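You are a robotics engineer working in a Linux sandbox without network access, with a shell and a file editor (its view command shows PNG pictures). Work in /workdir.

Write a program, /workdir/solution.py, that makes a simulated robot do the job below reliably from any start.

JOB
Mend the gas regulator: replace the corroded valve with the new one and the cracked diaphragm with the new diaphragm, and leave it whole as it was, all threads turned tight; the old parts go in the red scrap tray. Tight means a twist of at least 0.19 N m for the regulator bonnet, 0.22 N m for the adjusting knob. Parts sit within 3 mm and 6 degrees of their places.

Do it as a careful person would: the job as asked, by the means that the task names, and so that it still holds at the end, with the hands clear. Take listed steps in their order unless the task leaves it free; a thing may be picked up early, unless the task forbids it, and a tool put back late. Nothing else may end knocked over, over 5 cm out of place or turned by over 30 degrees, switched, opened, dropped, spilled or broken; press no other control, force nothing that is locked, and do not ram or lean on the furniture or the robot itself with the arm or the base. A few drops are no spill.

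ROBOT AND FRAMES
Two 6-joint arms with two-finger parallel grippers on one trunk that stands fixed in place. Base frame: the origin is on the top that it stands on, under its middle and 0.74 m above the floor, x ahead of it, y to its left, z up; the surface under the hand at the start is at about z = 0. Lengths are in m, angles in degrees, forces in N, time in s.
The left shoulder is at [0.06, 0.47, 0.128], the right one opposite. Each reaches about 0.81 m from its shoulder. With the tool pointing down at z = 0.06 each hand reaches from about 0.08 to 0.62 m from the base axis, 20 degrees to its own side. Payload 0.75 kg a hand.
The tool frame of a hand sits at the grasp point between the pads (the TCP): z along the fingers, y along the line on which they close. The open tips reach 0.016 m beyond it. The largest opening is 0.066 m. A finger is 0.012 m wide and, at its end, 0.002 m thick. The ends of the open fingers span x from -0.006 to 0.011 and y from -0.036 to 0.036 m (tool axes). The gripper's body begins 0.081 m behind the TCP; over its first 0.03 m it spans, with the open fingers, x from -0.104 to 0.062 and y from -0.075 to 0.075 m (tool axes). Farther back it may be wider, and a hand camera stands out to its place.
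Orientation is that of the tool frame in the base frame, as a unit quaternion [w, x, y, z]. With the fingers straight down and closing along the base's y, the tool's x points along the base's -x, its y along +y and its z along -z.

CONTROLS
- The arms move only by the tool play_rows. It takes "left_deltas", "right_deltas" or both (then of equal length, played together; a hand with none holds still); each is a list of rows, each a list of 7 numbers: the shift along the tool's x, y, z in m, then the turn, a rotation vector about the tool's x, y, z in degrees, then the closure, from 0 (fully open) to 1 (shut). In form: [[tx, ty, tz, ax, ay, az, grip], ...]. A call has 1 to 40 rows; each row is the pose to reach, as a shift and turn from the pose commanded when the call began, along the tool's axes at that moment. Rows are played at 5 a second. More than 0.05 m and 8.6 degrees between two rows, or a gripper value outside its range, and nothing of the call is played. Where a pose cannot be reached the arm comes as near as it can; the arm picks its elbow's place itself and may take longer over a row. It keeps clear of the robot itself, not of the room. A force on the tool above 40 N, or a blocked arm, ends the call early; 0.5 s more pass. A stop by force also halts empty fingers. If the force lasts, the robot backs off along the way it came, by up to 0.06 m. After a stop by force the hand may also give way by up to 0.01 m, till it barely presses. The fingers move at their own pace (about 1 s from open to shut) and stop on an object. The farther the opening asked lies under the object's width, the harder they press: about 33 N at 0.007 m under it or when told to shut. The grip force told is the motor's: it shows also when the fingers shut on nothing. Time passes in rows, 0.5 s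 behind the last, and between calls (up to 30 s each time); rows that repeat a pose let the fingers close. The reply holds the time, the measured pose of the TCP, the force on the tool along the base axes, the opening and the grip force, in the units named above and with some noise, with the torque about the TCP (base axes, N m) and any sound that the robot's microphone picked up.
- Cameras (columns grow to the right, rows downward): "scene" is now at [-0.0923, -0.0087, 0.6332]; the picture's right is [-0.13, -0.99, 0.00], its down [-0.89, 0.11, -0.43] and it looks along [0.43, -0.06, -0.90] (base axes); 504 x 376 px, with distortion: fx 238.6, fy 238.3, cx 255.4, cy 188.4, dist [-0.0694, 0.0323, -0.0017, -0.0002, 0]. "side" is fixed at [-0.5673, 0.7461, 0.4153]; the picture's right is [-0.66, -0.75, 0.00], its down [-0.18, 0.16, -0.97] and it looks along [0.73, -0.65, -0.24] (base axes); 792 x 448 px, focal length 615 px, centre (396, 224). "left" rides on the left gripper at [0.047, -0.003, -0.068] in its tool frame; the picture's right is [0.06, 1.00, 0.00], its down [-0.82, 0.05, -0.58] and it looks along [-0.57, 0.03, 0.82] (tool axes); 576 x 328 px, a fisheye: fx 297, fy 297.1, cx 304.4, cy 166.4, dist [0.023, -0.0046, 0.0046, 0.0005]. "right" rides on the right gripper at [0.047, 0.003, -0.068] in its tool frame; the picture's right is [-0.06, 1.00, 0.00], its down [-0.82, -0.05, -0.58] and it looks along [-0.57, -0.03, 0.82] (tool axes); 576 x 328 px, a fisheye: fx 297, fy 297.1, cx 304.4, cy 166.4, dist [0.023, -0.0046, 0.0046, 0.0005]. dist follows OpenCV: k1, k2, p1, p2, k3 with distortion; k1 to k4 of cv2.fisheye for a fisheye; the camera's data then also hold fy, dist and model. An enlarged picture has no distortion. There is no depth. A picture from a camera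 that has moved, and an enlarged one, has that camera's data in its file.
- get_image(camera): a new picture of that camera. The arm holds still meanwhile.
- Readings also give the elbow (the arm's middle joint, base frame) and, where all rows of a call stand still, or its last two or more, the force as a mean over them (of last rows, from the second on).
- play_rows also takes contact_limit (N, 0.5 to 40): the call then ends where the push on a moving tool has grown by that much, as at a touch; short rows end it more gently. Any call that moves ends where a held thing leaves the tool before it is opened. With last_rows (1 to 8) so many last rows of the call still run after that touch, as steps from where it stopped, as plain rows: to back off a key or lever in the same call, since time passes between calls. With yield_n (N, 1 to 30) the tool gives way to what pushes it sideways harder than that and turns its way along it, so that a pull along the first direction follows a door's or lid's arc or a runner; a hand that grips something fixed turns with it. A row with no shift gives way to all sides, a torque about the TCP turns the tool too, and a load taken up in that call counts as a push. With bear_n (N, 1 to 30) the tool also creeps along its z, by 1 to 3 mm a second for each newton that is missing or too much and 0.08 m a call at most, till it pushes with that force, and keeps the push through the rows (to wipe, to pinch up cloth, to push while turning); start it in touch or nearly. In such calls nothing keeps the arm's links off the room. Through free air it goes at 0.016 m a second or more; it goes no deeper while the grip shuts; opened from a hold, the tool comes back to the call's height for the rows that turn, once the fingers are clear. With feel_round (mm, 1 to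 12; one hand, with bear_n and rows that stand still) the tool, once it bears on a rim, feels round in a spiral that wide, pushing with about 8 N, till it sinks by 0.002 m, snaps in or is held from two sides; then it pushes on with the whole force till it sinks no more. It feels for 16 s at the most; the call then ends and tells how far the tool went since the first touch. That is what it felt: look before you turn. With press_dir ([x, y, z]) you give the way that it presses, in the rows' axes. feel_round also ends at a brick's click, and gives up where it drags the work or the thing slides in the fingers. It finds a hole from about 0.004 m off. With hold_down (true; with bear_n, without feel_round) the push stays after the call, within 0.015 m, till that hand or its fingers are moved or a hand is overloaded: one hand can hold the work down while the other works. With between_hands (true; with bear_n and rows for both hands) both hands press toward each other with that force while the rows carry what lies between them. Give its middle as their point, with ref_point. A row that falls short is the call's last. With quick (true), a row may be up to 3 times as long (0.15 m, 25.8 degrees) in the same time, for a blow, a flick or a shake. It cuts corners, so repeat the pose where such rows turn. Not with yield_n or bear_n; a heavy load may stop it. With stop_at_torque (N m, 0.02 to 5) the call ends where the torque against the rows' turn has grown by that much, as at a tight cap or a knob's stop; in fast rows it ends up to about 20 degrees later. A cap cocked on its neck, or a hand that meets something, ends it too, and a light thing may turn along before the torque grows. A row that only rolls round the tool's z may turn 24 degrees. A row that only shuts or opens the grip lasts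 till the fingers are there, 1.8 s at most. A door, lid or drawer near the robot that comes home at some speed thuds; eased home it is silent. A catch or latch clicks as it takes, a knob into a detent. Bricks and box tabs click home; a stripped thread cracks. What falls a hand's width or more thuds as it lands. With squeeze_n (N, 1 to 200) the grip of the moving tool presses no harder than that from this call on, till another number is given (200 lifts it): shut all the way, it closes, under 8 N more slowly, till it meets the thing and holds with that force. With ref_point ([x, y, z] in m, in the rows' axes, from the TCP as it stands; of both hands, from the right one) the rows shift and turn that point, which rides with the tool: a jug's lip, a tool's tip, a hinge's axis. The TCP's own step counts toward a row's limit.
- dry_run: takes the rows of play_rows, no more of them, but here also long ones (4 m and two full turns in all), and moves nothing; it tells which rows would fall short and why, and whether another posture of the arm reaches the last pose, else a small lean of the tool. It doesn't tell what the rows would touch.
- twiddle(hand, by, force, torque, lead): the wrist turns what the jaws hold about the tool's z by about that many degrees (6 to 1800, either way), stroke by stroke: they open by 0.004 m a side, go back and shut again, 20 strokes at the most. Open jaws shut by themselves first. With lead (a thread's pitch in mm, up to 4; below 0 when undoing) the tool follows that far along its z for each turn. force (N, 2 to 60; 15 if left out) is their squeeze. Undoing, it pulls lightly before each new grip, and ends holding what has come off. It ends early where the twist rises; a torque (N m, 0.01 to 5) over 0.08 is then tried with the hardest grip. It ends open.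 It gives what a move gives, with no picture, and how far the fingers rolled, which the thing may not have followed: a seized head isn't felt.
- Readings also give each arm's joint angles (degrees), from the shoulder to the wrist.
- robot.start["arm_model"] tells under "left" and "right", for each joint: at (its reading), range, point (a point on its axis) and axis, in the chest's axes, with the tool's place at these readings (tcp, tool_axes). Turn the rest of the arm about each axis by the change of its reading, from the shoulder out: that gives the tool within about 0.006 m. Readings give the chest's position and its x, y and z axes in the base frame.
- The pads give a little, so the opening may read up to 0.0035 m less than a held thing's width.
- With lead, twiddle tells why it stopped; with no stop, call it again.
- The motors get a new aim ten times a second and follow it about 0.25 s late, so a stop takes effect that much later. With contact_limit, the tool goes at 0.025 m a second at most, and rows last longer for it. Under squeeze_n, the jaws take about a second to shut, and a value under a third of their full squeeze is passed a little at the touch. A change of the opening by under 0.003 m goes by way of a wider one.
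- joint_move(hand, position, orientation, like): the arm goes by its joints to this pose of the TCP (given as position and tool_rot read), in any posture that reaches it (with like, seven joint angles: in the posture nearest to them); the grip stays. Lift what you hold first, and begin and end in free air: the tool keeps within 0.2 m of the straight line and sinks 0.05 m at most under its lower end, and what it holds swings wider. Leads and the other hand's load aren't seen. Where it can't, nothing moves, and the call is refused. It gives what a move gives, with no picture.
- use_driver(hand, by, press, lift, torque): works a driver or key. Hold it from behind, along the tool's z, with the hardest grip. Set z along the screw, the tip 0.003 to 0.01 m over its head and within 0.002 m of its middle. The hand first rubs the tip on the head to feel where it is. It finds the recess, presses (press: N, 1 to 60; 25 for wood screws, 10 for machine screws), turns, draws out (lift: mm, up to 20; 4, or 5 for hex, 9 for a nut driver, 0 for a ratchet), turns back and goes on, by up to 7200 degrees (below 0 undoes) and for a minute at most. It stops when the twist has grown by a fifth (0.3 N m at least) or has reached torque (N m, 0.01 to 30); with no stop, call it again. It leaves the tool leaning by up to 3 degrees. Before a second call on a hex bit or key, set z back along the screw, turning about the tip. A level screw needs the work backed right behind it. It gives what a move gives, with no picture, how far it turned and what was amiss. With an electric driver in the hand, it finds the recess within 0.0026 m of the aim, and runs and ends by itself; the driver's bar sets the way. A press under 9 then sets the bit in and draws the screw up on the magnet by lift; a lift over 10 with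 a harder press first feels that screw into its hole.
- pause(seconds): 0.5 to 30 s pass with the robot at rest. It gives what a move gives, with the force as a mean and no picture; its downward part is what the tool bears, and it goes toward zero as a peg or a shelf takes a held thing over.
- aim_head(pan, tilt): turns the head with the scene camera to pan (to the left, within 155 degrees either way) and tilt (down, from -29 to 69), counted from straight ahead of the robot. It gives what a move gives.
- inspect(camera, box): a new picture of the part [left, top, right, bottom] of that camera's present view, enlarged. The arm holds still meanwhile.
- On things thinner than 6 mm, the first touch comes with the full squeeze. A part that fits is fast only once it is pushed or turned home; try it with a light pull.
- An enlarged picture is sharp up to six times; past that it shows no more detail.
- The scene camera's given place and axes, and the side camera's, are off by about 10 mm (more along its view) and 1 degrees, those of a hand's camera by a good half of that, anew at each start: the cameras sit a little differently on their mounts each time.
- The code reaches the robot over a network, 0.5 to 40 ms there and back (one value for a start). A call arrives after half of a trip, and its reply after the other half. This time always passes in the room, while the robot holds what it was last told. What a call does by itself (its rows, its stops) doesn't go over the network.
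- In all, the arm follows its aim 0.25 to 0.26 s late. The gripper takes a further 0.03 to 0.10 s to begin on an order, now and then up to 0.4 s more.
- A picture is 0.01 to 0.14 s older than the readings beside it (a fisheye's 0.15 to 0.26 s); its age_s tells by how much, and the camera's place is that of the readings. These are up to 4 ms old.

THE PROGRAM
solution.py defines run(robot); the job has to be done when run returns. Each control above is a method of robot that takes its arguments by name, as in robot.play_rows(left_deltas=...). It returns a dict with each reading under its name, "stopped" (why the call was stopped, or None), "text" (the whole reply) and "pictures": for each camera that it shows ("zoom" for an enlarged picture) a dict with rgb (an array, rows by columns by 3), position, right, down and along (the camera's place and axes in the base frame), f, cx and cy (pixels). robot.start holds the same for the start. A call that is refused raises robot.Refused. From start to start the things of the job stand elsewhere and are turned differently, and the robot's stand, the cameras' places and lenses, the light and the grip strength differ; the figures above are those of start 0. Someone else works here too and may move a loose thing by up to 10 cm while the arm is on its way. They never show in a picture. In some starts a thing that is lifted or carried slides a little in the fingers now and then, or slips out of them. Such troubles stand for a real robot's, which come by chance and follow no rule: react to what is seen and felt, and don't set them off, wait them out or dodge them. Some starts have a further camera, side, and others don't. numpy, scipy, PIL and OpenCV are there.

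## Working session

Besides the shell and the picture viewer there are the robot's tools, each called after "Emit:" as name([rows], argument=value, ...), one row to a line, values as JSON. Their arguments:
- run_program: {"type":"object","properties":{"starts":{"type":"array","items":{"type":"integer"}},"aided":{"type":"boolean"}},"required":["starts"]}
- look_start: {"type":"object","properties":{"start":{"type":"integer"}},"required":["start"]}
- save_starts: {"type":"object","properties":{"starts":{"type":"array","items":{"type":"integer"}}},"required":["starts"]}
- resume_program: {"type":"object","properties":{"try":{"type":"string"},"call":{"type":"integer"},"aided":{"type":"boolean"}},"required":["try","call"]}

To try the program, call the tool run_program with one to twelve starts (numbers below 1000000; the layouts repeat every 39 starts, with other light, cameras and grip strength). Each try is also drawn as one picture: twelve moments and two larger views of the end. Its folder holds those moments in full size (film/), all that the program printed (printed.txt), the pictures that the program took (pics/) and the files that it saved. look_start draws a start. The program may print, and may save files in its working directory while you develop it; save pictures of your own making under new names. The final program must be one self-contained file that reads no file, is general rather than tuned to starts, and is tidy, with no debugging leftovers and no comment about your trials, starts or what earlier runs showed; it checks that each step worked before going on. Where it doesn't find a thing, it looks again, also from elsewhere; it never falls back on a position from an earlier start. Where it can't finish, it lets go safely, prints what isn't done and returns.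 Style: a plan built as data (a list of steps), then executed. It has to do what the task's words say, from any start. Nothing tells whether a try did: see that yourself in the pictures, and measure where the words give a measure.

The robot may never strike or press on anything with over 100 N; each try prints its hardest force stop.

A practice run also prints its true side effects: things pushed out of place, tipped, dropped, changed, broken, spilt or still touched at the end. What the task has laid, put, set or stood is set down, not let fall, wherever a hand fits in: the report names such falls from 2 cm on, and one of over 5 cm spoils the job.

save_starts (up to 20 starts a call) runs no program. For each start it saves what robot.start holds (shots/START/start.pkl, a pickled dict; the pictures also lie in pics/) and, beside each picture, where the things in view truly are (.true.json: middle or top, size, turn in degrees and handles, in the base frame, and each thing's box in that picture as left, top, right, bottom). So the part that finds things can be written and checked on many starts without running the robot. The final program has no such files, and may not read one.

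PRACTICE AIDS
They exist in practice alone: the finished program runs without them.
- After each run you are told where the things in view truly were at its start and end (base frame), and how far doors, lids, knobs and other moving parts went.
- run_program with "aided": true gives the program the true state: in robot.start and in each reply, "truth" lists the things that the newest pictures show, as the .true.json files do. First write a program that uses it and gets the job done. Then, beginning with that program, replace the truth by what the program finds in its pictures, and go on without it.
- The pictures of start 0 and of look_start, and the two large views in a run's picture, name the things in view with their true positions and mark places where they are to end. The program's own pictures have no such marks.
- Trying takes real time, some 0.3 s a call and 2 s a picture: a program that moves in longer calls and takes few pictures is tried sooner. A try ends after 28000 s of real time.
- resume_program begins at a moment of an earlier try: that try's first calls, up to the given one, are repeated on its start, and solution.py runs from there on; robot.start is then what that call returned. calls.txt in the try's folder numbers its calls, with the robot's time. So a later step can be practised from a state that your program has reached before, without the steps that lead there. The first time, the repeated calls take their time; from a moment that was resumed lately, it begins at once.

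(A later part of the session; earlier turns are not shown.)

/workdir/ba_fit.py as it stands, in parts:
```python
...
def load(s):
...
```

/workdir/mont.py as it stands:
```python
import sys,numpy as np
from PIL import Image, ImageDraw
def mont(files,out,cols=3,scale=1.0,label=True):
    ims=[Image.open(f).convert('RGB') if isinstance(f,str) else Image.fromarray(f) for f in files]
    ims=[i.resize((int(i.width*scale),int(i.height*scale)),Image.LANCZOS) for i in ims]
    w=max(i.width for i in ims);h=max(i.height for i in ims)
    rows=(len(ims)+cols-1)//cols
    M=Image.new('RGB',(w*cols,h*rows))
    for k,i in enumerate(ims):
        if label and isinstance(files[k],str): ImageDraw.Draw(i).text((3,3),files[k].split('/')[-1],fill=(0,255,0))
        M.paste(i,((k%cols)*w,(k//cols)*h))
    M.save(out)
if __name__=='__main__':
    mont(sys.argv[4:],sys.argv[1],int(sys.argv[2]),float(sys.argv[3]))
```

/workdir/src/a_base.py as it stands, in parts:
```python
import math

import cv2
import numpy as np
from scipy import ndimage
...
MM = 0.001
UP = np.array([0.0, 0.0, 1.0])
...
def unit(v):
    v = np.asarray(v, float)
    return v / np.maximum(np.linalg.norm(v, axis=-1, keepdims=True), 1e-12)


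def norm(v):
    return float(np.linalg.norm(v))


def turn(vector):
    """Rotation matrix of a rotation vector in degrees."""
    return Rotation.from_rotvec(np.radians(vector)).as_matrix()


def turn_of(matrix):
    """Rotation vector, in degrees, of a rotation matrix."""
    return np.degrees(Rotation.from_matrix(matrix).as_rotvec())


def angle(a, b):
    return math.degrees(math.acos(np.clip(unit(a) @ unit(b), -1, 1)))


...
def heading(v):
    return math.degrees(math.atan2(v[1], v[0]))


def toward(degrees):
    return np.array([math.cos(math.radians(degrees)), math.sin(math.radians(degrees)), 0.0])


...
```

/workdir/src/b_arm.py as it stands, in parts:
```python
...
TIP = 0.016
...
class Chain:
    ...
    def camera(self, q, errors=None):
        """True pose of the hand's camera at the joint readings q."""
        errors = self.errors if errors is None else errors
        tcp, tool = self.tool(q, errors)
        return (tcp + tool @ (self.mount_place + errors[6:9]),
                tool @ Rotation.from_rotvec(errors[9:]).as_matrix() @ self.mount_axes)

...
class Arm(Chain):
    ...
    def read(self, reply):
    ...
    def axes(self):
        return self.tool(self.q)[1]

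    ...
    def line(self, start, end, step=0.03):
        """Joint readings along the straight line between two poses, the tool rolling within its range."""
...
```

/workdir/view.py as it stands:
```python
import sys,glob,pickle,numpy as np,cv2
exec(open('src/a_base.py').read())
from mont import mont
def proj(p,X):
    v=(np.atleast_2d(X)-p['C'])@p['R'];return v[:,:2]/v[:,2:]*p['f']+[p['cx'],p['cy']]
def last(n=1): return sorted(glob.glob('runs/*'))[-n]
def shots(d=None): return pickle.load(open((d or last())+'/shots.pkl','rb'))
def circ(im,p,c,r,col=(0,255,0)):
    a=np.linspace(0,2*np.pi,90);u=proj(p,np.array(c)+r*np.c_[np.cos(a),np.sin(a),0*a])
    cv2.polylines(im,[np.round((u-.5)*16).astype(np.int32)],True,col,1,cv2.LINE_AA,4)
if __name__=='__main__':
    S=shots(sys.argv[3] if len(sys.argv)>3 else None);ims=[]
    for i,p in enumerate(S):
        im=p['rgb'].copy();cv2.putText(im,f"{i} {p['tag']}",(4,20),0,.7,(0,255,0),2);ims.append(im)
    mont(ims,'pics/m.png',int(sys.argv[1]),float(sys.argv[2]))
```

Emit:
resume_program(try="013_start0", call=169, aided=true)

```text
start 0: the program ran to its end; ended at 656 s after 116 calls; force stops 0; side effects: none; picture: runs/016_start0/film.png
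truly, at the start (base frame, m): regulator body middle [0.25, -0.026, 0.036], turned -94.0 degrees; new valve middle [0.059, 0.146, 0.011], turned 126.0 degrees; new diaphragm middle [0.302, 0.129, 0.01], turned 146.0 degrees; regulator bonnet middle [0.242, -0.025, 0.093], turned -94.0 degrees; adjusting knob middle [0.242, -0.025, 0.133], turned -94.0 degrees; scrap tray top [0.33, -0.28, 0.004], turned -83.0 degrees; regulator leaflet middle [0.532, 0.031, 0.133], turned -92.0 degrees; service board middle [0.254, 0.269, 0.005], turned -92.0 degrees; red scrap tray middle [0.33, -0.28, 0.014], turned -83.0 degrees
truly, at the end (base frame, m): regulator body middle [0.25, -0.026, 0.036], turned -93.0 degrees; new valve middle [0.059, 0.146, 0.011], turned 126.0 degrees; new diaphragm middle [0.302, 0.129, 0.01], turned 146.0 degrees; slip ring middle [0.171, -0.272, 0.006], turned -93.0 degrees; pressure spring middle [0.212, -0.201, 0.019], turned -94.0 degrees; spring button middle [0.212, -0.202, 0.04], turned -94.0 degrees; regulator bonnet middle [0.133, -0.201, 0.035], turned 10.0 degrees; adjusting knob middle [0.133, -0.201, 0.075], turned 10.0 degrees; corroded valve middle [0.242, -0.026, 0.069], turned -93.0 degrees; cracked diaphragm middle [0.342, -0.171, 0.01], turned -93.0 degrees; scrap tray top [0.33, -0.28, 0.004], turned -83.0 degrees; service board middle [0.254, 0.269, 0.005], turned -92.0 degrees; regulator leaflet middle [0.532, 0.031, 0.133], turned -92.0 degrees; red scrap tray middle [0.33, -0.28, 0.014], turned -83.0 degrees; red towel middle [0.277, 0.57, 0.02], its own corners [[0.238, 0.565, 0.001], [0.199, 0.5, 0.022], [0.226, 0.526, 0.032], [0.307, 0.693, 0.001]], 25% lying open
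 t 402.4 [237.99 -25.95 111.55] tilt [0.05 0.29] yaw 89.8 F [0.2 1.1 1.1] T [-0.01 -0.04 -0.01] w 40.0 0.1 
 t 402.4 [199.25 148.07 119.85] tilt [  7.17 -42.73] yaw -80.5 F [-1.  -0.9  0.7] T [-0.01  0.   -0.03] w 66.0 0.1 
unreachable [ 0.23 -0.03  0.16]
```

```bash
cd /workdir; python3 -c "
from view import *
S=shots('runs/016_start0');print(len(S))
def lab(i):
    im=S[i]['rgb'].copy();cv2.putText(im,f'{i} '+S[i]['tag'],(4,20),0,.7,(0,255,0),2);return im
mont([lab(i) for i in range(18)],'pics/m.png',6,.55)
mont([lab(i) for i in range(18,len(S))],'pics/m2.png',7,.48)
"
```

```text
43
```

View /workdir/pics/m.png

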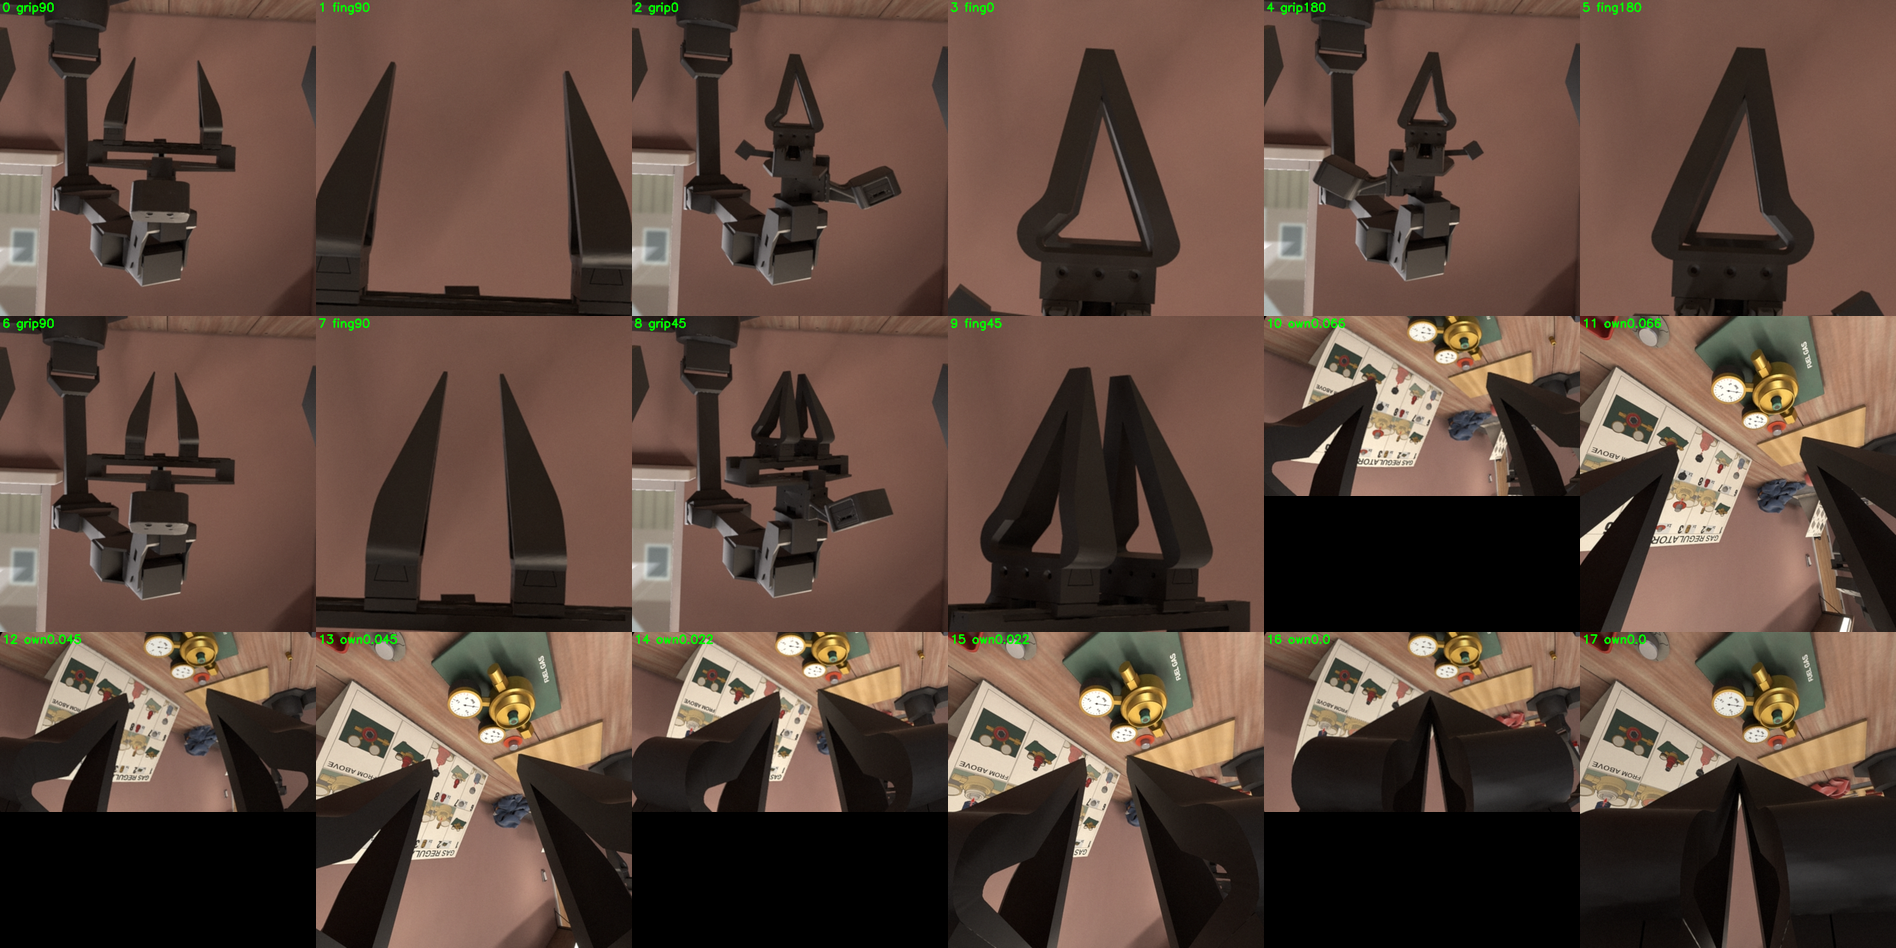

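View /workdir/pics/m2.png

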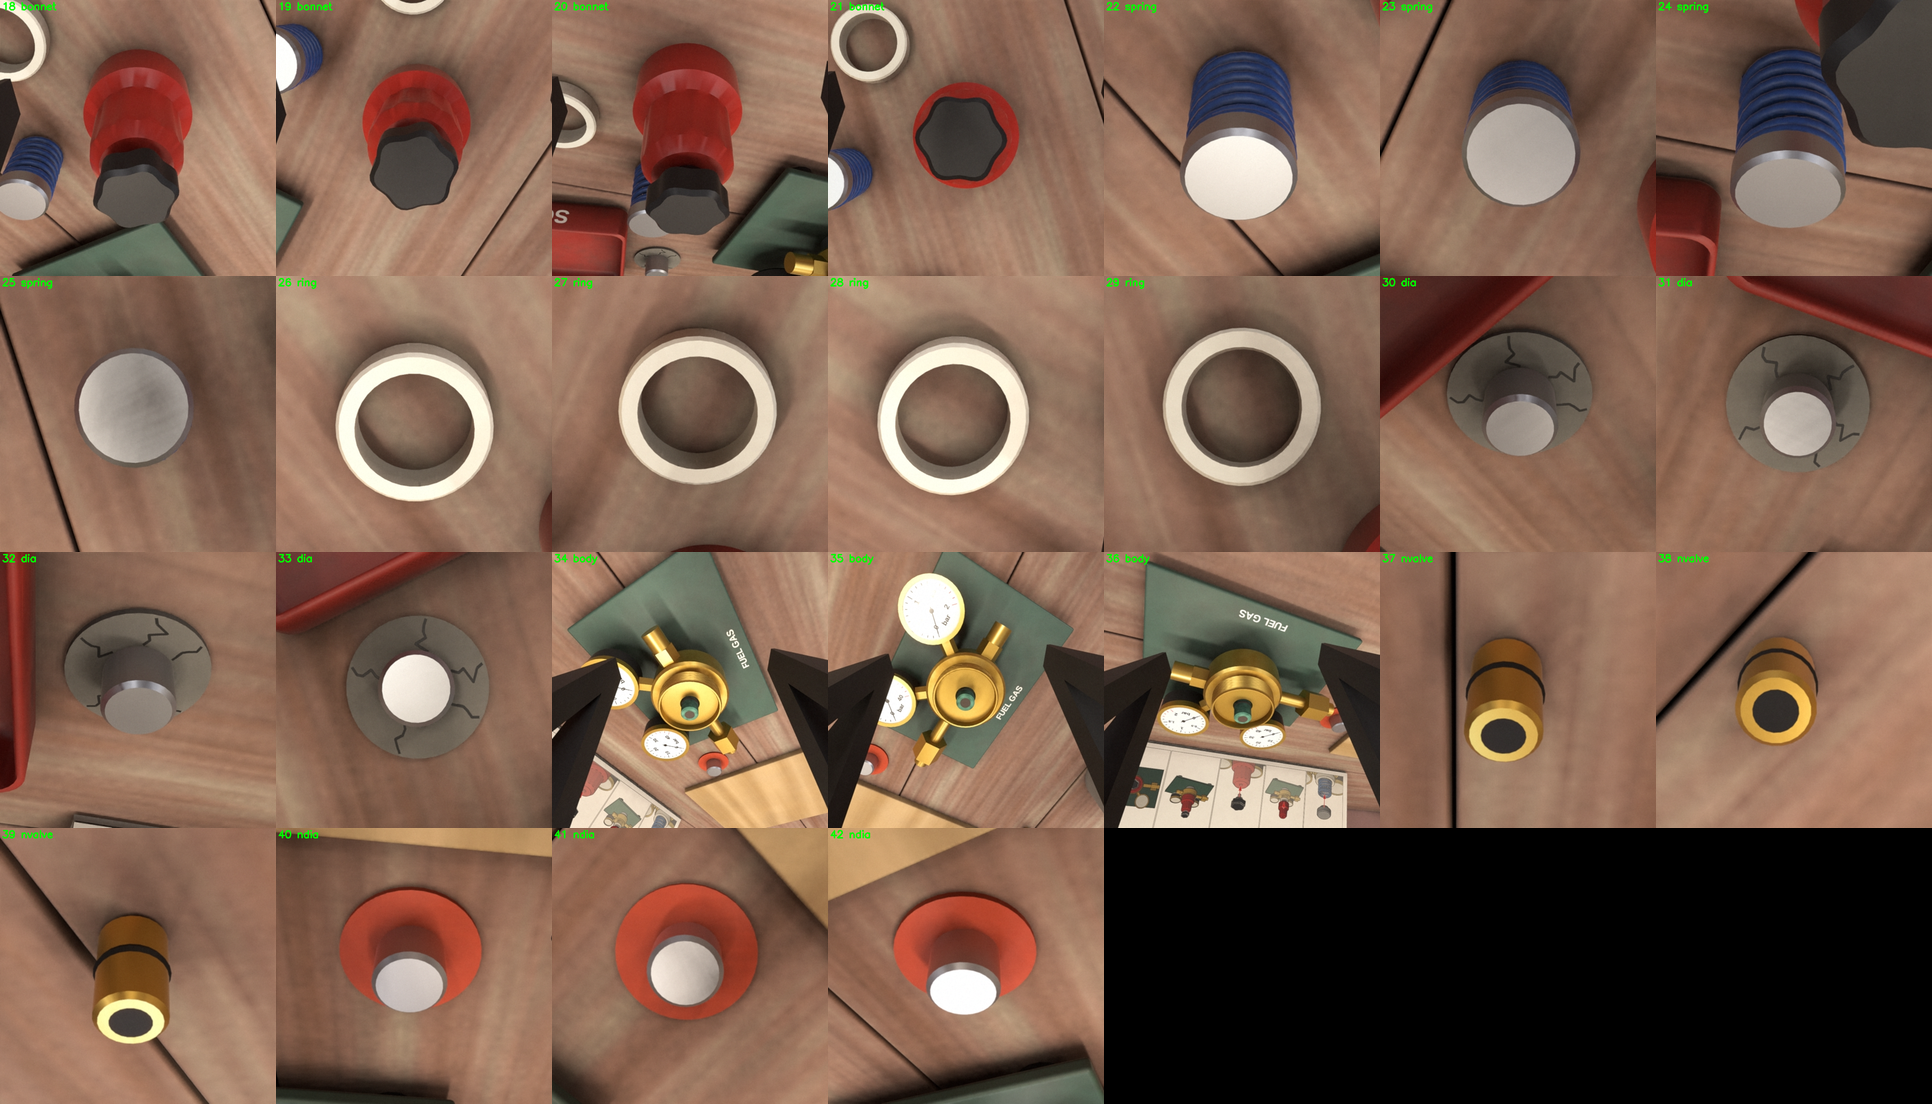

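```bash
cd /workdir; cat > rect.py <<'EOF'
from view import *
def rect(p,O,U,V,ur,vr,k,grid=10,gain=1.0):
    u,v=np.meshgrid(np.arange(ur[0],ur[1],1/k),np.arange(vr[0],vr[1],1/k))
    X=O+(u[...,None]*U+v[...,None]*V)/1000;uv=(proj(p,X.reshape(-1,3))-.5).reshape(*u.shape,2).astype(np.float32)
    im=cv2.remap(p['rgb'],uv[...,0],uv[...,1],cv2.INTER_CUBIC);im=(255*(im/255.)**(1/gain)).astype(np.uint8);o=im.copy()
    for a in range(-300,300,grid):
        if ur[0]<=a<ur[1]: x=int(round((a-ur[0])*k));cv2.line(o,(x,0),(x,9999),(0,255,255),1);cv2.putText(im,str(a),(x+1,12),0,.4,(0,255,0),1);cv2.putText(o,str(a),(x+1,12),0,.4,(0,255,0),1)
        if vr[0]<=a<vr[1]: y=int(round((a-vr[0])*k));cv2.line(o,(0,y),(9999,y),(0,255,255),1);cv2.putText(im,str(a),(1,y-1),0,.4,(0,255,0),1);cv2.putText(o,str(a),(1,y-1),0,.4,(0,255,0),1)
    return cv2.addWeighted(im,.7,o,.3,0)
if __name__=='__main__':
    S=shots('runs/016_start0');ims=[]
    P,R=S[2]['other'];ims.append(rect(S[2],P,R[:,0],R[:,2],(-120,80),(-200,30),3,20,1.8))
    P,R=S[3]['other'];ims.append(rect(S[3],P+R[:,1]*0.035,R[:,0],R[:,2],(-45,45),(-85,25),6.3,10,1.8))
    P,R=S[7]['other'];ims.append(rect(S[7],P,R[:,1],R[:,2],(-45,45),(-85,25),6.3,10,1.8));print(S[7]['owidth'])
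    mont(ims,'pics/m.png',3,1)
EOF
python3 rect.py
```

```text
0.0203
```

View /workdir/pics/m.png

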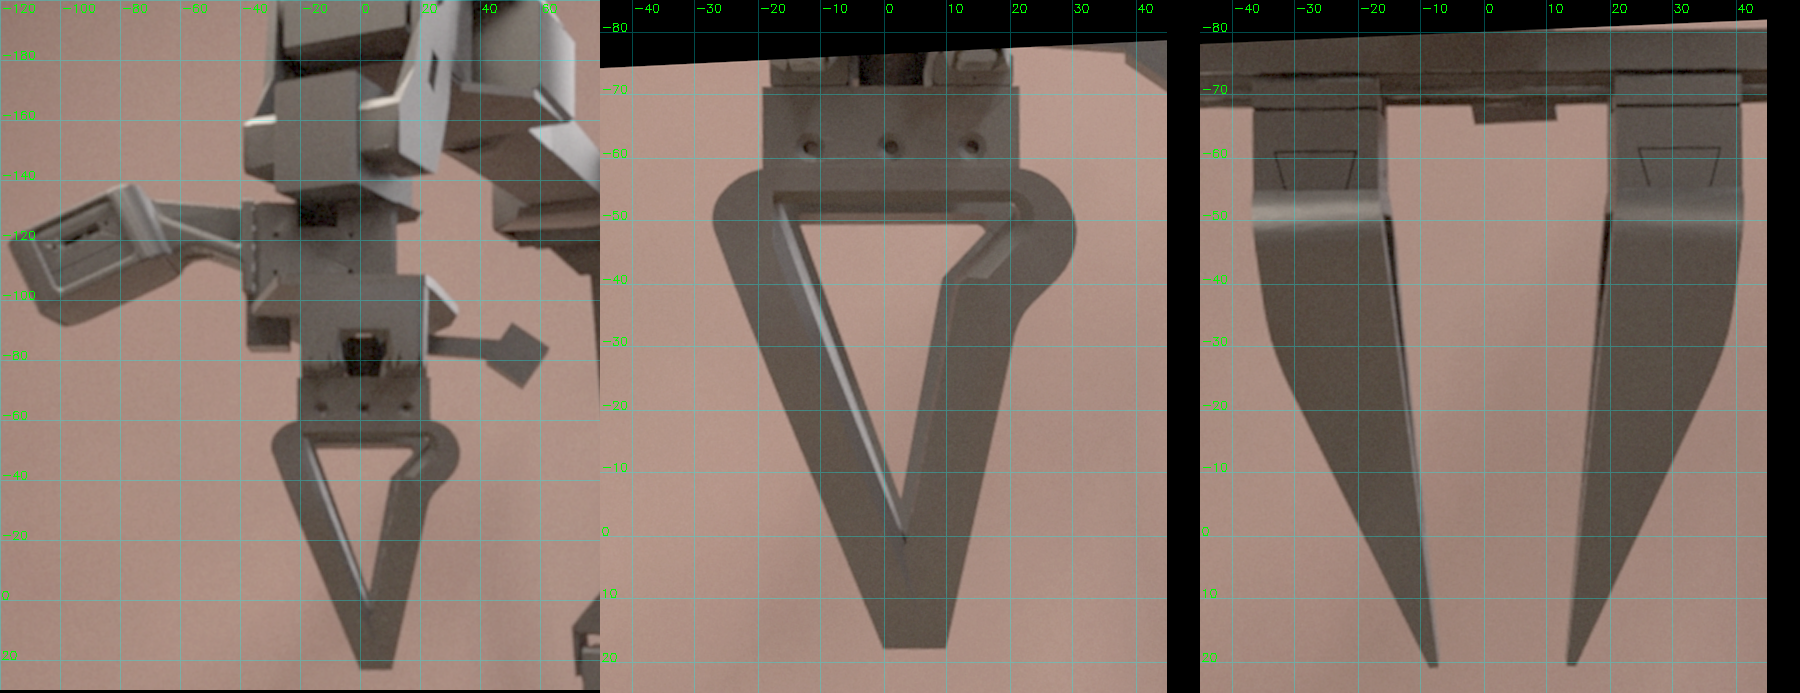

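```bash
cd /workdir
cat > src/c_shapes.py <<'EOF'

# ---------------------------------------------------------------- shapes

class Pose:
    def __init__(self, origin, axes=None):
        self.origin = np.array(origin, float)
        self.axes = np.eye(3) if axes is None else axes

    @property
    def axis(self):
        return self.axes[:, 2]

    @property
    def tilt(self):
        return angle(self.axis, UP)

    def out(self, points):
        return np.asarray(points) @ self.axes.T + self.origin

    def into(self, points):
        return (np.asarray(points) - self.origin) @ self.axes

    def carry(self, other):
        return Pose(self.out(other.origin), self.axes @ other.axes)

    def relate(self, other):
        return Pose(self.into(other.origin), self.axes.T @ other.axes)

    def shifted(self, shift):
        return Pose(self.origin + shift, self.axes)

    def turned(self, rotation, about):
        return Pose(about + rotation @ (self.origin - about), rotation @ self.axes)


NO_EDGES = np.zeros((0, 3)), np.zeros((0, 3))


def straight_edges(ends, spacing):
    """Points along straight lines, and the lines' directions there."""
    points, tangents = [NO_EDGES[0]], [NO_EDGES[1]]
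    for a, b in ends:
        count = int(norm(b - a) / spacing + 0.5)
        points.append(a + (np.arange(count)[:, None] + 0.5) / max(count, 1) * (b - a))
        tangents.append(np.tile(unit(b - a), (count, 1)))
    return np.vstack(points), np.vstack(tangents)


class Lathe:
    """A body of revolution. Its outline runs from the foot outward and up: (radius, height) in mm."""

    CELL = 0.1 * MM

    def __init__(self, outline, dull=(), spacing=1.2):
        self.outline = np.array(outline) * MM
        self.dull, self.spacing = dull, spacing * MM
        self.radius, self.height = self.outline.max(0)
        sides = np.roll(self.outline, -1, 0) - self.outline
        self.normals = unit(sides[:, ::-1] * [1, -1])
        both_halves = np.zeros((int(self.height / self.CELL) + 22, 2 * int(self.radius / self.CELL) + 23), np.uint8)
        middle = both_halves.shape[1] // 2
        for mirror in (1, -1):
            corners = self.outline * [mirror, 1] / self.CELL + [middle, 10]
            cv2.fillPoly(both_halves, [np.round(corners).astype(np.int32)], 1)
        depth = (cv2.distanceTransform(1 - both_halves, cv2.DIST_L2, 5) - cv2.distanceTransform(both_halves, cv2.DIST_L2, 5))
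        self.field = depth[:, middle:] * self.CELL

    def distance(self, points):
        cell = np.stack([points[..., 2] / self.CELL + 10, np.hypot(points[..., 0], points[..., 1]) / self.CELL], -1)
        near = np.clip(np.round(cell), 0, np.array(self.field.shape) - 1).astype(int)
        beyond = np.linalg.norm(cell - near, axis=-1) * self.CELL
        return self.field[near[..., 0], near[..., 1]] + np.where(beyond > self.CELL, beyond, 0)

    def edges(self, eye):
        """Rims and silhouette lines that face the eye."""
        found, lines = [], []
        for k, (r, z) in enumerate(self.outline):
            if k in self.dull:
                continue
            count = int(2 * math.pi * r / self.spacing)
            a = np.arange(count) * 2 * math.pi / max(count, 1)
            outward = np.c_[np.cos(a), np.sin(a), np.zeros(count)]
            facing = np.max([nr * (outward @ eye - r) + nz * (eye[2] - z) for nr, nz in self.normals[[k - 1, k]]], 0) > 0
            found.append((r * outward[facing] + z * UP, np.cross(UP, outward[facing])))
        for (r, z), (r2, z2), (nr, nz) in zip(self.outline, np.roll(self.outline, -1, 0), self.normals):
            cosine = (r - nz * (eye[2] - z) / nr) / max(norm(eye[:2]), 1e-9) if nr > 0.1 else 1
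            if abs(cosine) < 1:
                for outward in (toward(heading(eye) + s * math.degrees(math.acos(cosine))) for s in (1, -1)):
                    lines.append((r * outward + z * UP, r2 * outward + z2 * UP))
        found.append(straight_edges(lines, self.spacing))
        return tuple(np.vstack(column) for column in zip(*found))


class Box:
    """A block between two corners in mm; with a spacing, the rim of its top counts as edges."""

    def __init__(self, low, high, spacing=None):
        self.low, self.high, self.spacing = np.array(low) * MM, np.array(high) * MM, spacing

    def distance(self, points):
        beyond = np.maximum(self.low - points, points - self.high)
        return np.linalg.norm(np.maximum(beyond, 0), axis=-1) + np.minimum(beyond.max(-1), 0)

    def edges(self, eye):
        if self.spacing is None:
            return NO_EDGES
        (x0, y0, _), (x1, y1, z) = self.low, self.high
        corners = np.array([[x0, y0, z], [x1, y0, z], [x1, y1, z], [x0, y1, z]])
        return straight_edges(zip(corners, np.roll(corners, 1, 0)), self.spacing * MM)


class Group:
    """Shapes at fixed poses to each other."""

    def __init__(self, members):
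        self.members = [member if isinstance(member, tuple) else (member, Pose([0, 0, 0])) for member in members]

    def distance(self, points):
        return np.min([shape.distance(pose.into(points)) for shape, pose in self.members], 0)

    def edges(self, eye):
        found = [(pose, *shape.edges(pose.into(eye))) for shape, pose in self.members]
        return (np.vstack([pose.out(points) for pose, points, _ in found]),
                np.vstack([tangents @ pose.axes.T for pose, _, tangents in found]))


class Fingers:
    """The two tapering fingers at an opening, in the tool's frame."""

    FRONT, BACK, INSIDE, OUTSIDE = (9 * MM, 0.21), (-1 * MM, -0.41), (0.0, 0.08), (1.6 * MM, 0.48)

    def __init__(self, width):
        self.width = width

    def corner(self, face, flank, up, side):
        return np.array([face[0] + face[1] * up, side * (self.width / 2 + flank[0] + flank[1] * up), TIP - up])

    def distance(self, points):
        x, y, up = points[..., 0], np.abs(points[..., 1]) - self.width / 2, TIP - points[..., 2]
        front, back, inside, outside = (a + b * up for a, b in (self.FRONT, self.BACK, self.INSIDE, self.OUTSIDE))
        front = np.where(up > 0.055, 0.03, front)
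        return np.max([x - front, back - x, inside - y, y - np.minimum(outside, 0.029), -up, up - 0.075], 0)

    def edges(self, eye):
        lines = []
        for side in (1, -1):
            lines += [[self.corner(face, flank, up, side) for up in (0.0, 0.03)]
                      for face, flank in ((self.FRONT, self.OUTSIDE), (self.BACK, self.INSIDE))]
            lines.append([self.corner(face, self.INSIDE, 0.0, side) for face in (self.FRONT, self.BACK)])
        return straight_edges(lines, 0.5 * MM)
EOF
cat > src/d_sight.py <<'EOF'

# ---------------------------------------------------------------- pictures

class Picture:
    """An enlarged picture, which has no distortion, and the pose of its camera."""

    def __init__(self, zoom, camera, screens=()):
        self.rgb = zoom["rgb"]
        self.f, self.centre = zoom["f"], np.array([zoom["cx"], zoom["cy"]]) - 0.5
        self.size = np.array(self.rgb.shape[1::-1])
        self.camera, self.screens = camera, list(screens)

    def project(self, points):
        local = self.camera.into(points)
        return local[..., :2] / np.maximum(local[..., 2:], 1e-4) * self.f + self.centre

    def rays(self, pixels):
        flat = (np.asarray(pixels) - self.centre) / self.f
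        return unit(np.concatenate([flat, np.ones_like(flat[..., :1])], -1)) @ self.camera.axes.T

    def on_plane(self, pixels, point, normal=UP):
        rays = self.rays(pixels)
        return self.camera.origin + rays * ((point - self.camera.origin) @ normal / (rays @ normal))[..., None]

    def scale(self, point):
        """Pixels a metre at a point."""
        return self.f / max(self.camera.into(point)[2], 0.01)

    def slopes_at(self, blur):
        smooth = cv2.GaussianBlur(np.sqrt(self.rgb * np.float32(128)), (0, 0), blur)
        return [cv2.Sobel(smooth, cv2.CV_32F, *order, scale=1 / 8) for order in ((1, 0), (0, 1))]

    @cached_property
    def slopes(self):
        return self.slopes_at(1.0)

    @cached_property
    def edge_maps(self):
        """For twelve directions, at half size, how clearly an edge of that direction runs near each pixel."""
        gx, gy = (slope[::2, ::2] for slope in self.slopes_at(1.4))
        across = [np.linalg.norm(gx * math.cos(a) + gy * math.sin(a), axis=2) for a in np.arange(12) * math.pi / 12]
        clear = [np.maximum(across[k] - 2 * across[k - 6] - 0.4, 0) for k in range(12)]
        return [cv2.GaussianBlur(c / (c + 2), (0, 0), 1.0) for c in clear]

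    def shows(self, points, own=None, others=()):
        """Which points lie in the picture with nothing between them and the camera."""
        pixels = self.project(points)
        seen = np.all((pixels > 3) & (pixels < self.size - 4), 1)
        near = np.r_[0.4 * 1.25 ** np.arange(9), np.arange(3, 40, 1.5), np.arange(40, 100, 3)] * MM
        path = points[seen, None] + unit(self.camera.origin - points[seen])[:, None] * near[:, None]
        screens = [(*screen, 1 * MM) for screen in self.screens] + [(*other, -0.3 * MM) for other in others]
        clear = np.ones(len(path), bool)
        for shape, pose, margin in screens + ([(*own, -0.2 * MM)] if own else []):
            clear[clear] = shape.distance(pose.into(path[clear])).min(1) > margin
        seen[seen] = clear
        return seen

    def outline(self, shape, pose, others=()):
        """The visible edges of a shape: points and tangents in the shape's frame."""
        points, tangents = shape.edges(pose.into(self.camera.origin))
        seen = self.shows(pose.out(points), (shape, pose), others)
        seen &= np.abs(np.sum(unit(points - pose.into(self.camera.origin)) * tangents, 1)) < 0.97
        return points[seen], tangents[seen]

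    def trace(self, points, tangents):
        """Pixels of edge points, and the edges' normals in the picture."""
        pixels = self.project(points)
        along = unit(self.project(points + 1e-4 * tangents) - pixels)
        return pixels, along[:, ::-1] * [1, -1]

    def nearest_edges(self, pixels, normals, reach):
        """For each pixel, the offset along its normal to the best edge within reach, and how clear that edge is."""
        steps = np.arange(-math.ceil(reach) - 1, math.ceil(reach) + 2)
        spots = (pixels[:, None] + normals[:, None] * steps[:, None]).astype(np.float32)
        gx, gy = (cv2.remap(slope, spots[..., 0], spots[..., 1], cv2.INTER_LINEAR) for slope in self.slopes)
        nx, ny = normals[:, None, :1], normals[:, None, 1:]
        across, along = np.linalg.norm(gx * nx + gy * ny, axis=2), np.linalg.norm(gx * ny - gy * nx, axis=2)
        before, here, after = across[:, :-2], across[:, 1:-1], across[:, 2:]
        clear = np.maximum(here - 2 * along[:, 1:-1] - 0.4, 0) * ((here >= before) & (here > after))
        clear = clear / (clear + 1.5)
        offsets = steps[1:-1] + np.clip((after - before) / np.maximum(4 * here - 2 * before - 2 * after, 1e-6), -0.5, 0.5)
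        best = np.arange(len(pixels)), np.argmax(clear * np.exp(-2 * (offsets / reach) ** 2), 1)
        return offsets[best], clear[best]


# ---------------------------------------------------------------- fitting shapes to pictures

@dataclass
class Guess:
    """A pose and how unsure it is: standard deviations of shifts (mm) and turns (degrees) about a point."""
    pose: Pose
    about: np.ndarray
    doubt: tuple
    frame: np.ndarray = None


@dataclass
class Fit:
    pose: Pose
    score: float = 0.0
    count: int = 0


def refine(shape, guess, pictures, others=(), start=None, reaches=(9, 7, 5, 4, 3, 3, 2.5, 2.5)):
    """Moves a shape until its edges lie on those in the pictures."""
    pose, pivot = start or guess.pose, guess.pose.into(guess.about)
    frame = np.eye(3) if guess.frame is None else guess.frame
    prior = np.kron(np.eye(2), frame.T) / (np.array(guess.doubt) * np.repeat([MM, math.pi / 180], 3))[:, None]
    for count, reach in enumerate(reaches):
        if count % 4 == 0:
            outlines = [picture.outline(shape, pose, others) for picture in pictures]
        about = pose.out(pivot)
        rows = [prior]
        misses = [prior @ np.r_[guess.about - about, np.radians(turn_of(guess.pose.axes @ pose.axes.T))]]
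        hits = [np.zeros(0)]
        for picture, (points, tangents) in zip(pictures, outlines):
            if len(points):
                points = pose.out(points)
                pixels, normals = picture.trace(points, tangents @ pose.axes.T)
                offsets, clear = picture.nearest_edges(pixels, normals, reach)
                slant = np.sum(normals * (pixels - picture.centre), 1) / picture.f
                pull = np.c_[normals, -slant] @ picture.camera.axes.T * picture.f / picture.camera.into(points)[:, 2:]
                weight = np.sqrt(clear) / (1 + (2.5 * offsets / reach) ** 2) / (0.6 * reach)
                rows.append(np.c_[pull, np.cross(points - about, pull)] * weight[:, None])
                misses.append(offsets * weight)
                hits.append(clear * np.exp(-(offsets / 1.5) ** 2))
        step = np.linalg.lstsq(np.vstack(rows), np.concatenate(misses), rcond=None)[0]
        pose = pose.turned(turn(np.degrees(step[3:])), about).shifted(step[:3])
    hits = np.concatenate(hits)
    return Fit(pose, hits.sum() / (len(hits) + 15), len(hits))


def sweep(shape, guess, picture, radius, normal, others=()):
    """The best few poses, and their scores, that lie within a radius of a guess in a plane."""
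    points, tangents = picture.outline(shape, guess.pose, others)
    if len(points) < 15:
        return []
    pixels, normals = picture.trace(guess.pose.out(points), tangents @ guess.pose.axes.T)
    reach = int(min(radius * picture.scale(guess.about) / 2, 110)) + 1
    maps = np.pad(picture.edge_maps, ((0, 0), (reach, reach + 1), (reach, reach + 1)))
    directions = np.round(np.arctan2(normals[:, 1], normals[:, 0]) * 12 / math.pi).astype(int) % 12
    total = np.zeros((2 * reach + 1, 2 * reach + 1), np.float32)
    for k, (u, v) in zip(directions, np.round(pixels / 2).astype(int)):
        total += maps[k, v:v + 2 * reach + 1, u:u + 2 * reach + 1]
    peaks = np.argwhere(total == ndimage.maximum_filter(total, 5))
    found = []
    for v, u in sorted(peaks, key=lambda peak: -total[tuple(peak)])[:3]:
        spot = picture.on_plane(picture.project(guess.about) + 2.0 * (np.array([u, v]) - reach), guess.about, normal)
        found.append((total[v, u] / (len(points) + 15), guess, spot - guess.about))
    return found


def search(shape, guesses, picture, radius, others=(), level=True, keep=5):
    """Fits, the best first, near any of the guesses: along the table, or else across the line of sight."""
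    found = []
    for guess in guesses:
        found += sweep(shape, guess, picture, radius, UP if level else unit(guess.about - picture.camera.origin), others)
    fits = []
    for _, guess, shift in sorted(found, key=lambda item: -item[0])[:keep]:
        fits.append(refine(shape, replace(guess, pose=guess.pose.shifted(shift), about=guess.about + shift), [picture], others))
    return sorted(fits, key=lambda fit: -fit.score)
EOF
python3 - <<'EOF'
s=open('src/a_base.py').read()
s=s.replace("import math\n","import math\nfrom dataclasses import dataclass, replace\nfrom functools import cached_property\n",1)
open('src/a_base.py','w').write(s)
EOF
cat > off.py <<'EOF'
"""offline helpers"""
import glob,pickle,sys,time
for _f in sorted(glob.glob('src/*.py')): exec(compile(open(_f).read(),_f,'exec'))
from mont import mont
np.set_printoptions(suppress=True,linewidth=170,precision=2)
def shots(d): return pickle.load(open(glob.glob(f'runs/{d}*')[0]+'/shots.pkl','rb'))
def pic(p):
    P=Picture(p,Pose(p['C'],p['R']),[(Fingers(p['width']),Pose(*p['tool']))] if 'width' in p else []);P.raw=p;return P
def draw(P,items,others=(),k=1,im=None,col=(0,255,0)):
    im=cv2.resize(P.rgb,None,fx=k,fy=k,interpolation=cv2.INTER_CUBIC) if im is None else im
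    for sh,po in items:
        pts,_=P.outline(sh,po,others)
        for u in (P.project(po.out(pts))+.5)*k-.5: cv2.circle(im,tuple(int(x) for x in np.round(u*16)),14,col,-1,cv2.LINE_AA,4)
    return im
EOF
cat > t1.py <<'EOF'
from off import *
S=[pic(p) for p in shots('016')]
M=dict(valve=Lathe([(0,0),(6.3,0),(7,.7),(7,8.5),(7.4,8.5),(7.4,10),(7,10),(7,21),(6,22),(3.8,22),(0,22)],spacing=.7),
dia=Lathe([(0,14),(7.5,14),(7.5,0),(23,0),(23,3),(11,3),(11,18),(10,19),(0,19)]),
ring=Lathe([(17.5,0),(22,0),(23,1),(23,11),(22,12),(17.5,12)]),
spring=Lathe([(0,0),(14,0),(16,2),(16,38),(16,46),(15,47),(0,47)]),
bonnet=Lathe([(0,0),(30,0),(30,17),(21,25),(22,62),(15,69),(0,69)],spacing=2))
ims=[]
for name,P,idx in (('valve',(.057,.146,0),(37,38,39)),('dia',(.3,.129,0),(40,41,42)),('ring',(.17,-.27,0),(26,27,29)),('spring',(.21,-.2,0),(22,23,25)),('bonnet',(.13,-.2,0),(18,19,20))):
    for i in idx:
        t=time.time();g=Guess(Pose(P),np.array(P)+[0,0,.01],(9,9,2,1,1,1));F=search(M[name],[g],S[i],0.015);f=F[0]
        print(name,i,f.pose.origin*1000,'tilt %.1f'%f.pose.tilt,['%.2f'%x.score for x in F],f.count,'%.2fs'%(time.time()-t))
        if i==idx[0]: ims.append(draw(S[i],[(M[name],f.pose)]))
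mont(ims,'pics/m.png',3,1)
EOF
python3 t1.py
```

```text
valve 37 [ 54.4  143.68  -0.45] tilt 0.3 ['0.49', '0.20', '0.11'] 336 0.09s
valve 38 [ 54.3  143.91  -0.08] tilt 0.2 ['0.56', '0.16', '0.06'] 322 0.09s
valve 39 [ 54.24 143.5   -0.4 ] tilt 0.4 ['0.49', '0.20', '0.09'] 336 0.08s
dia 40 [298.3  128.3   -0.29] tilt 0.0 ['0.52', '0.09', '0.02'] 329 0.07s
dia 41 [297.7  128.63  -0.35] tilt 0.5 ['0.56', '0.12', '0.07'] 328 0.07s
dia 42 [298.02 128.24  -0.02] tilt 0.8 ['0.49', '0.02', '0.01'] 312 0.07s
ring 26 [ 170.37 -269.82    2.58] tilt 0.3 ['0.74', '0.18', '0.10'] 439 0.08s
ring 27 [ 169.24 -272.58   -0.54] tilt 0.2 ['0.74', '0.15', '0.14'] 440 0.08s
ring 29 [ 169.39 -272.26   -0.57] tilt 0.1 ['0.78', '0.13', '0.13'] 417 0.08s
spring 22 [ 209.76 -201.76   -1.38] tilt 0.6 ['0.47', '0.21', '0.12'] 311 0.07s
spring 23 [ 210.74 -202.59   -1.38] tilt 1.1 ['0.37', '0.17', '0.09'] 305 0.07s
spring 25 [ 210.02 -202.86   -2.86] tilt 0.1 ['0.30', '0.02', '0.01'] 161 0.07s
bonnet 18 [ 130.49 -201.68    0.95] tilt 0.2 ['0.19', '0.13', '0.12'] 304 0.07s
bonnet 19 [ 130.36 -201.88    0.51] tilt 0.2 ['0.23', '0.10', '0.10'] 277 0.07s
bonnet 20 [ 130.89 -201.53    0.73] tilt 0.2 ['0.23', '0.17', '0.11'] 301 0.08s
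```

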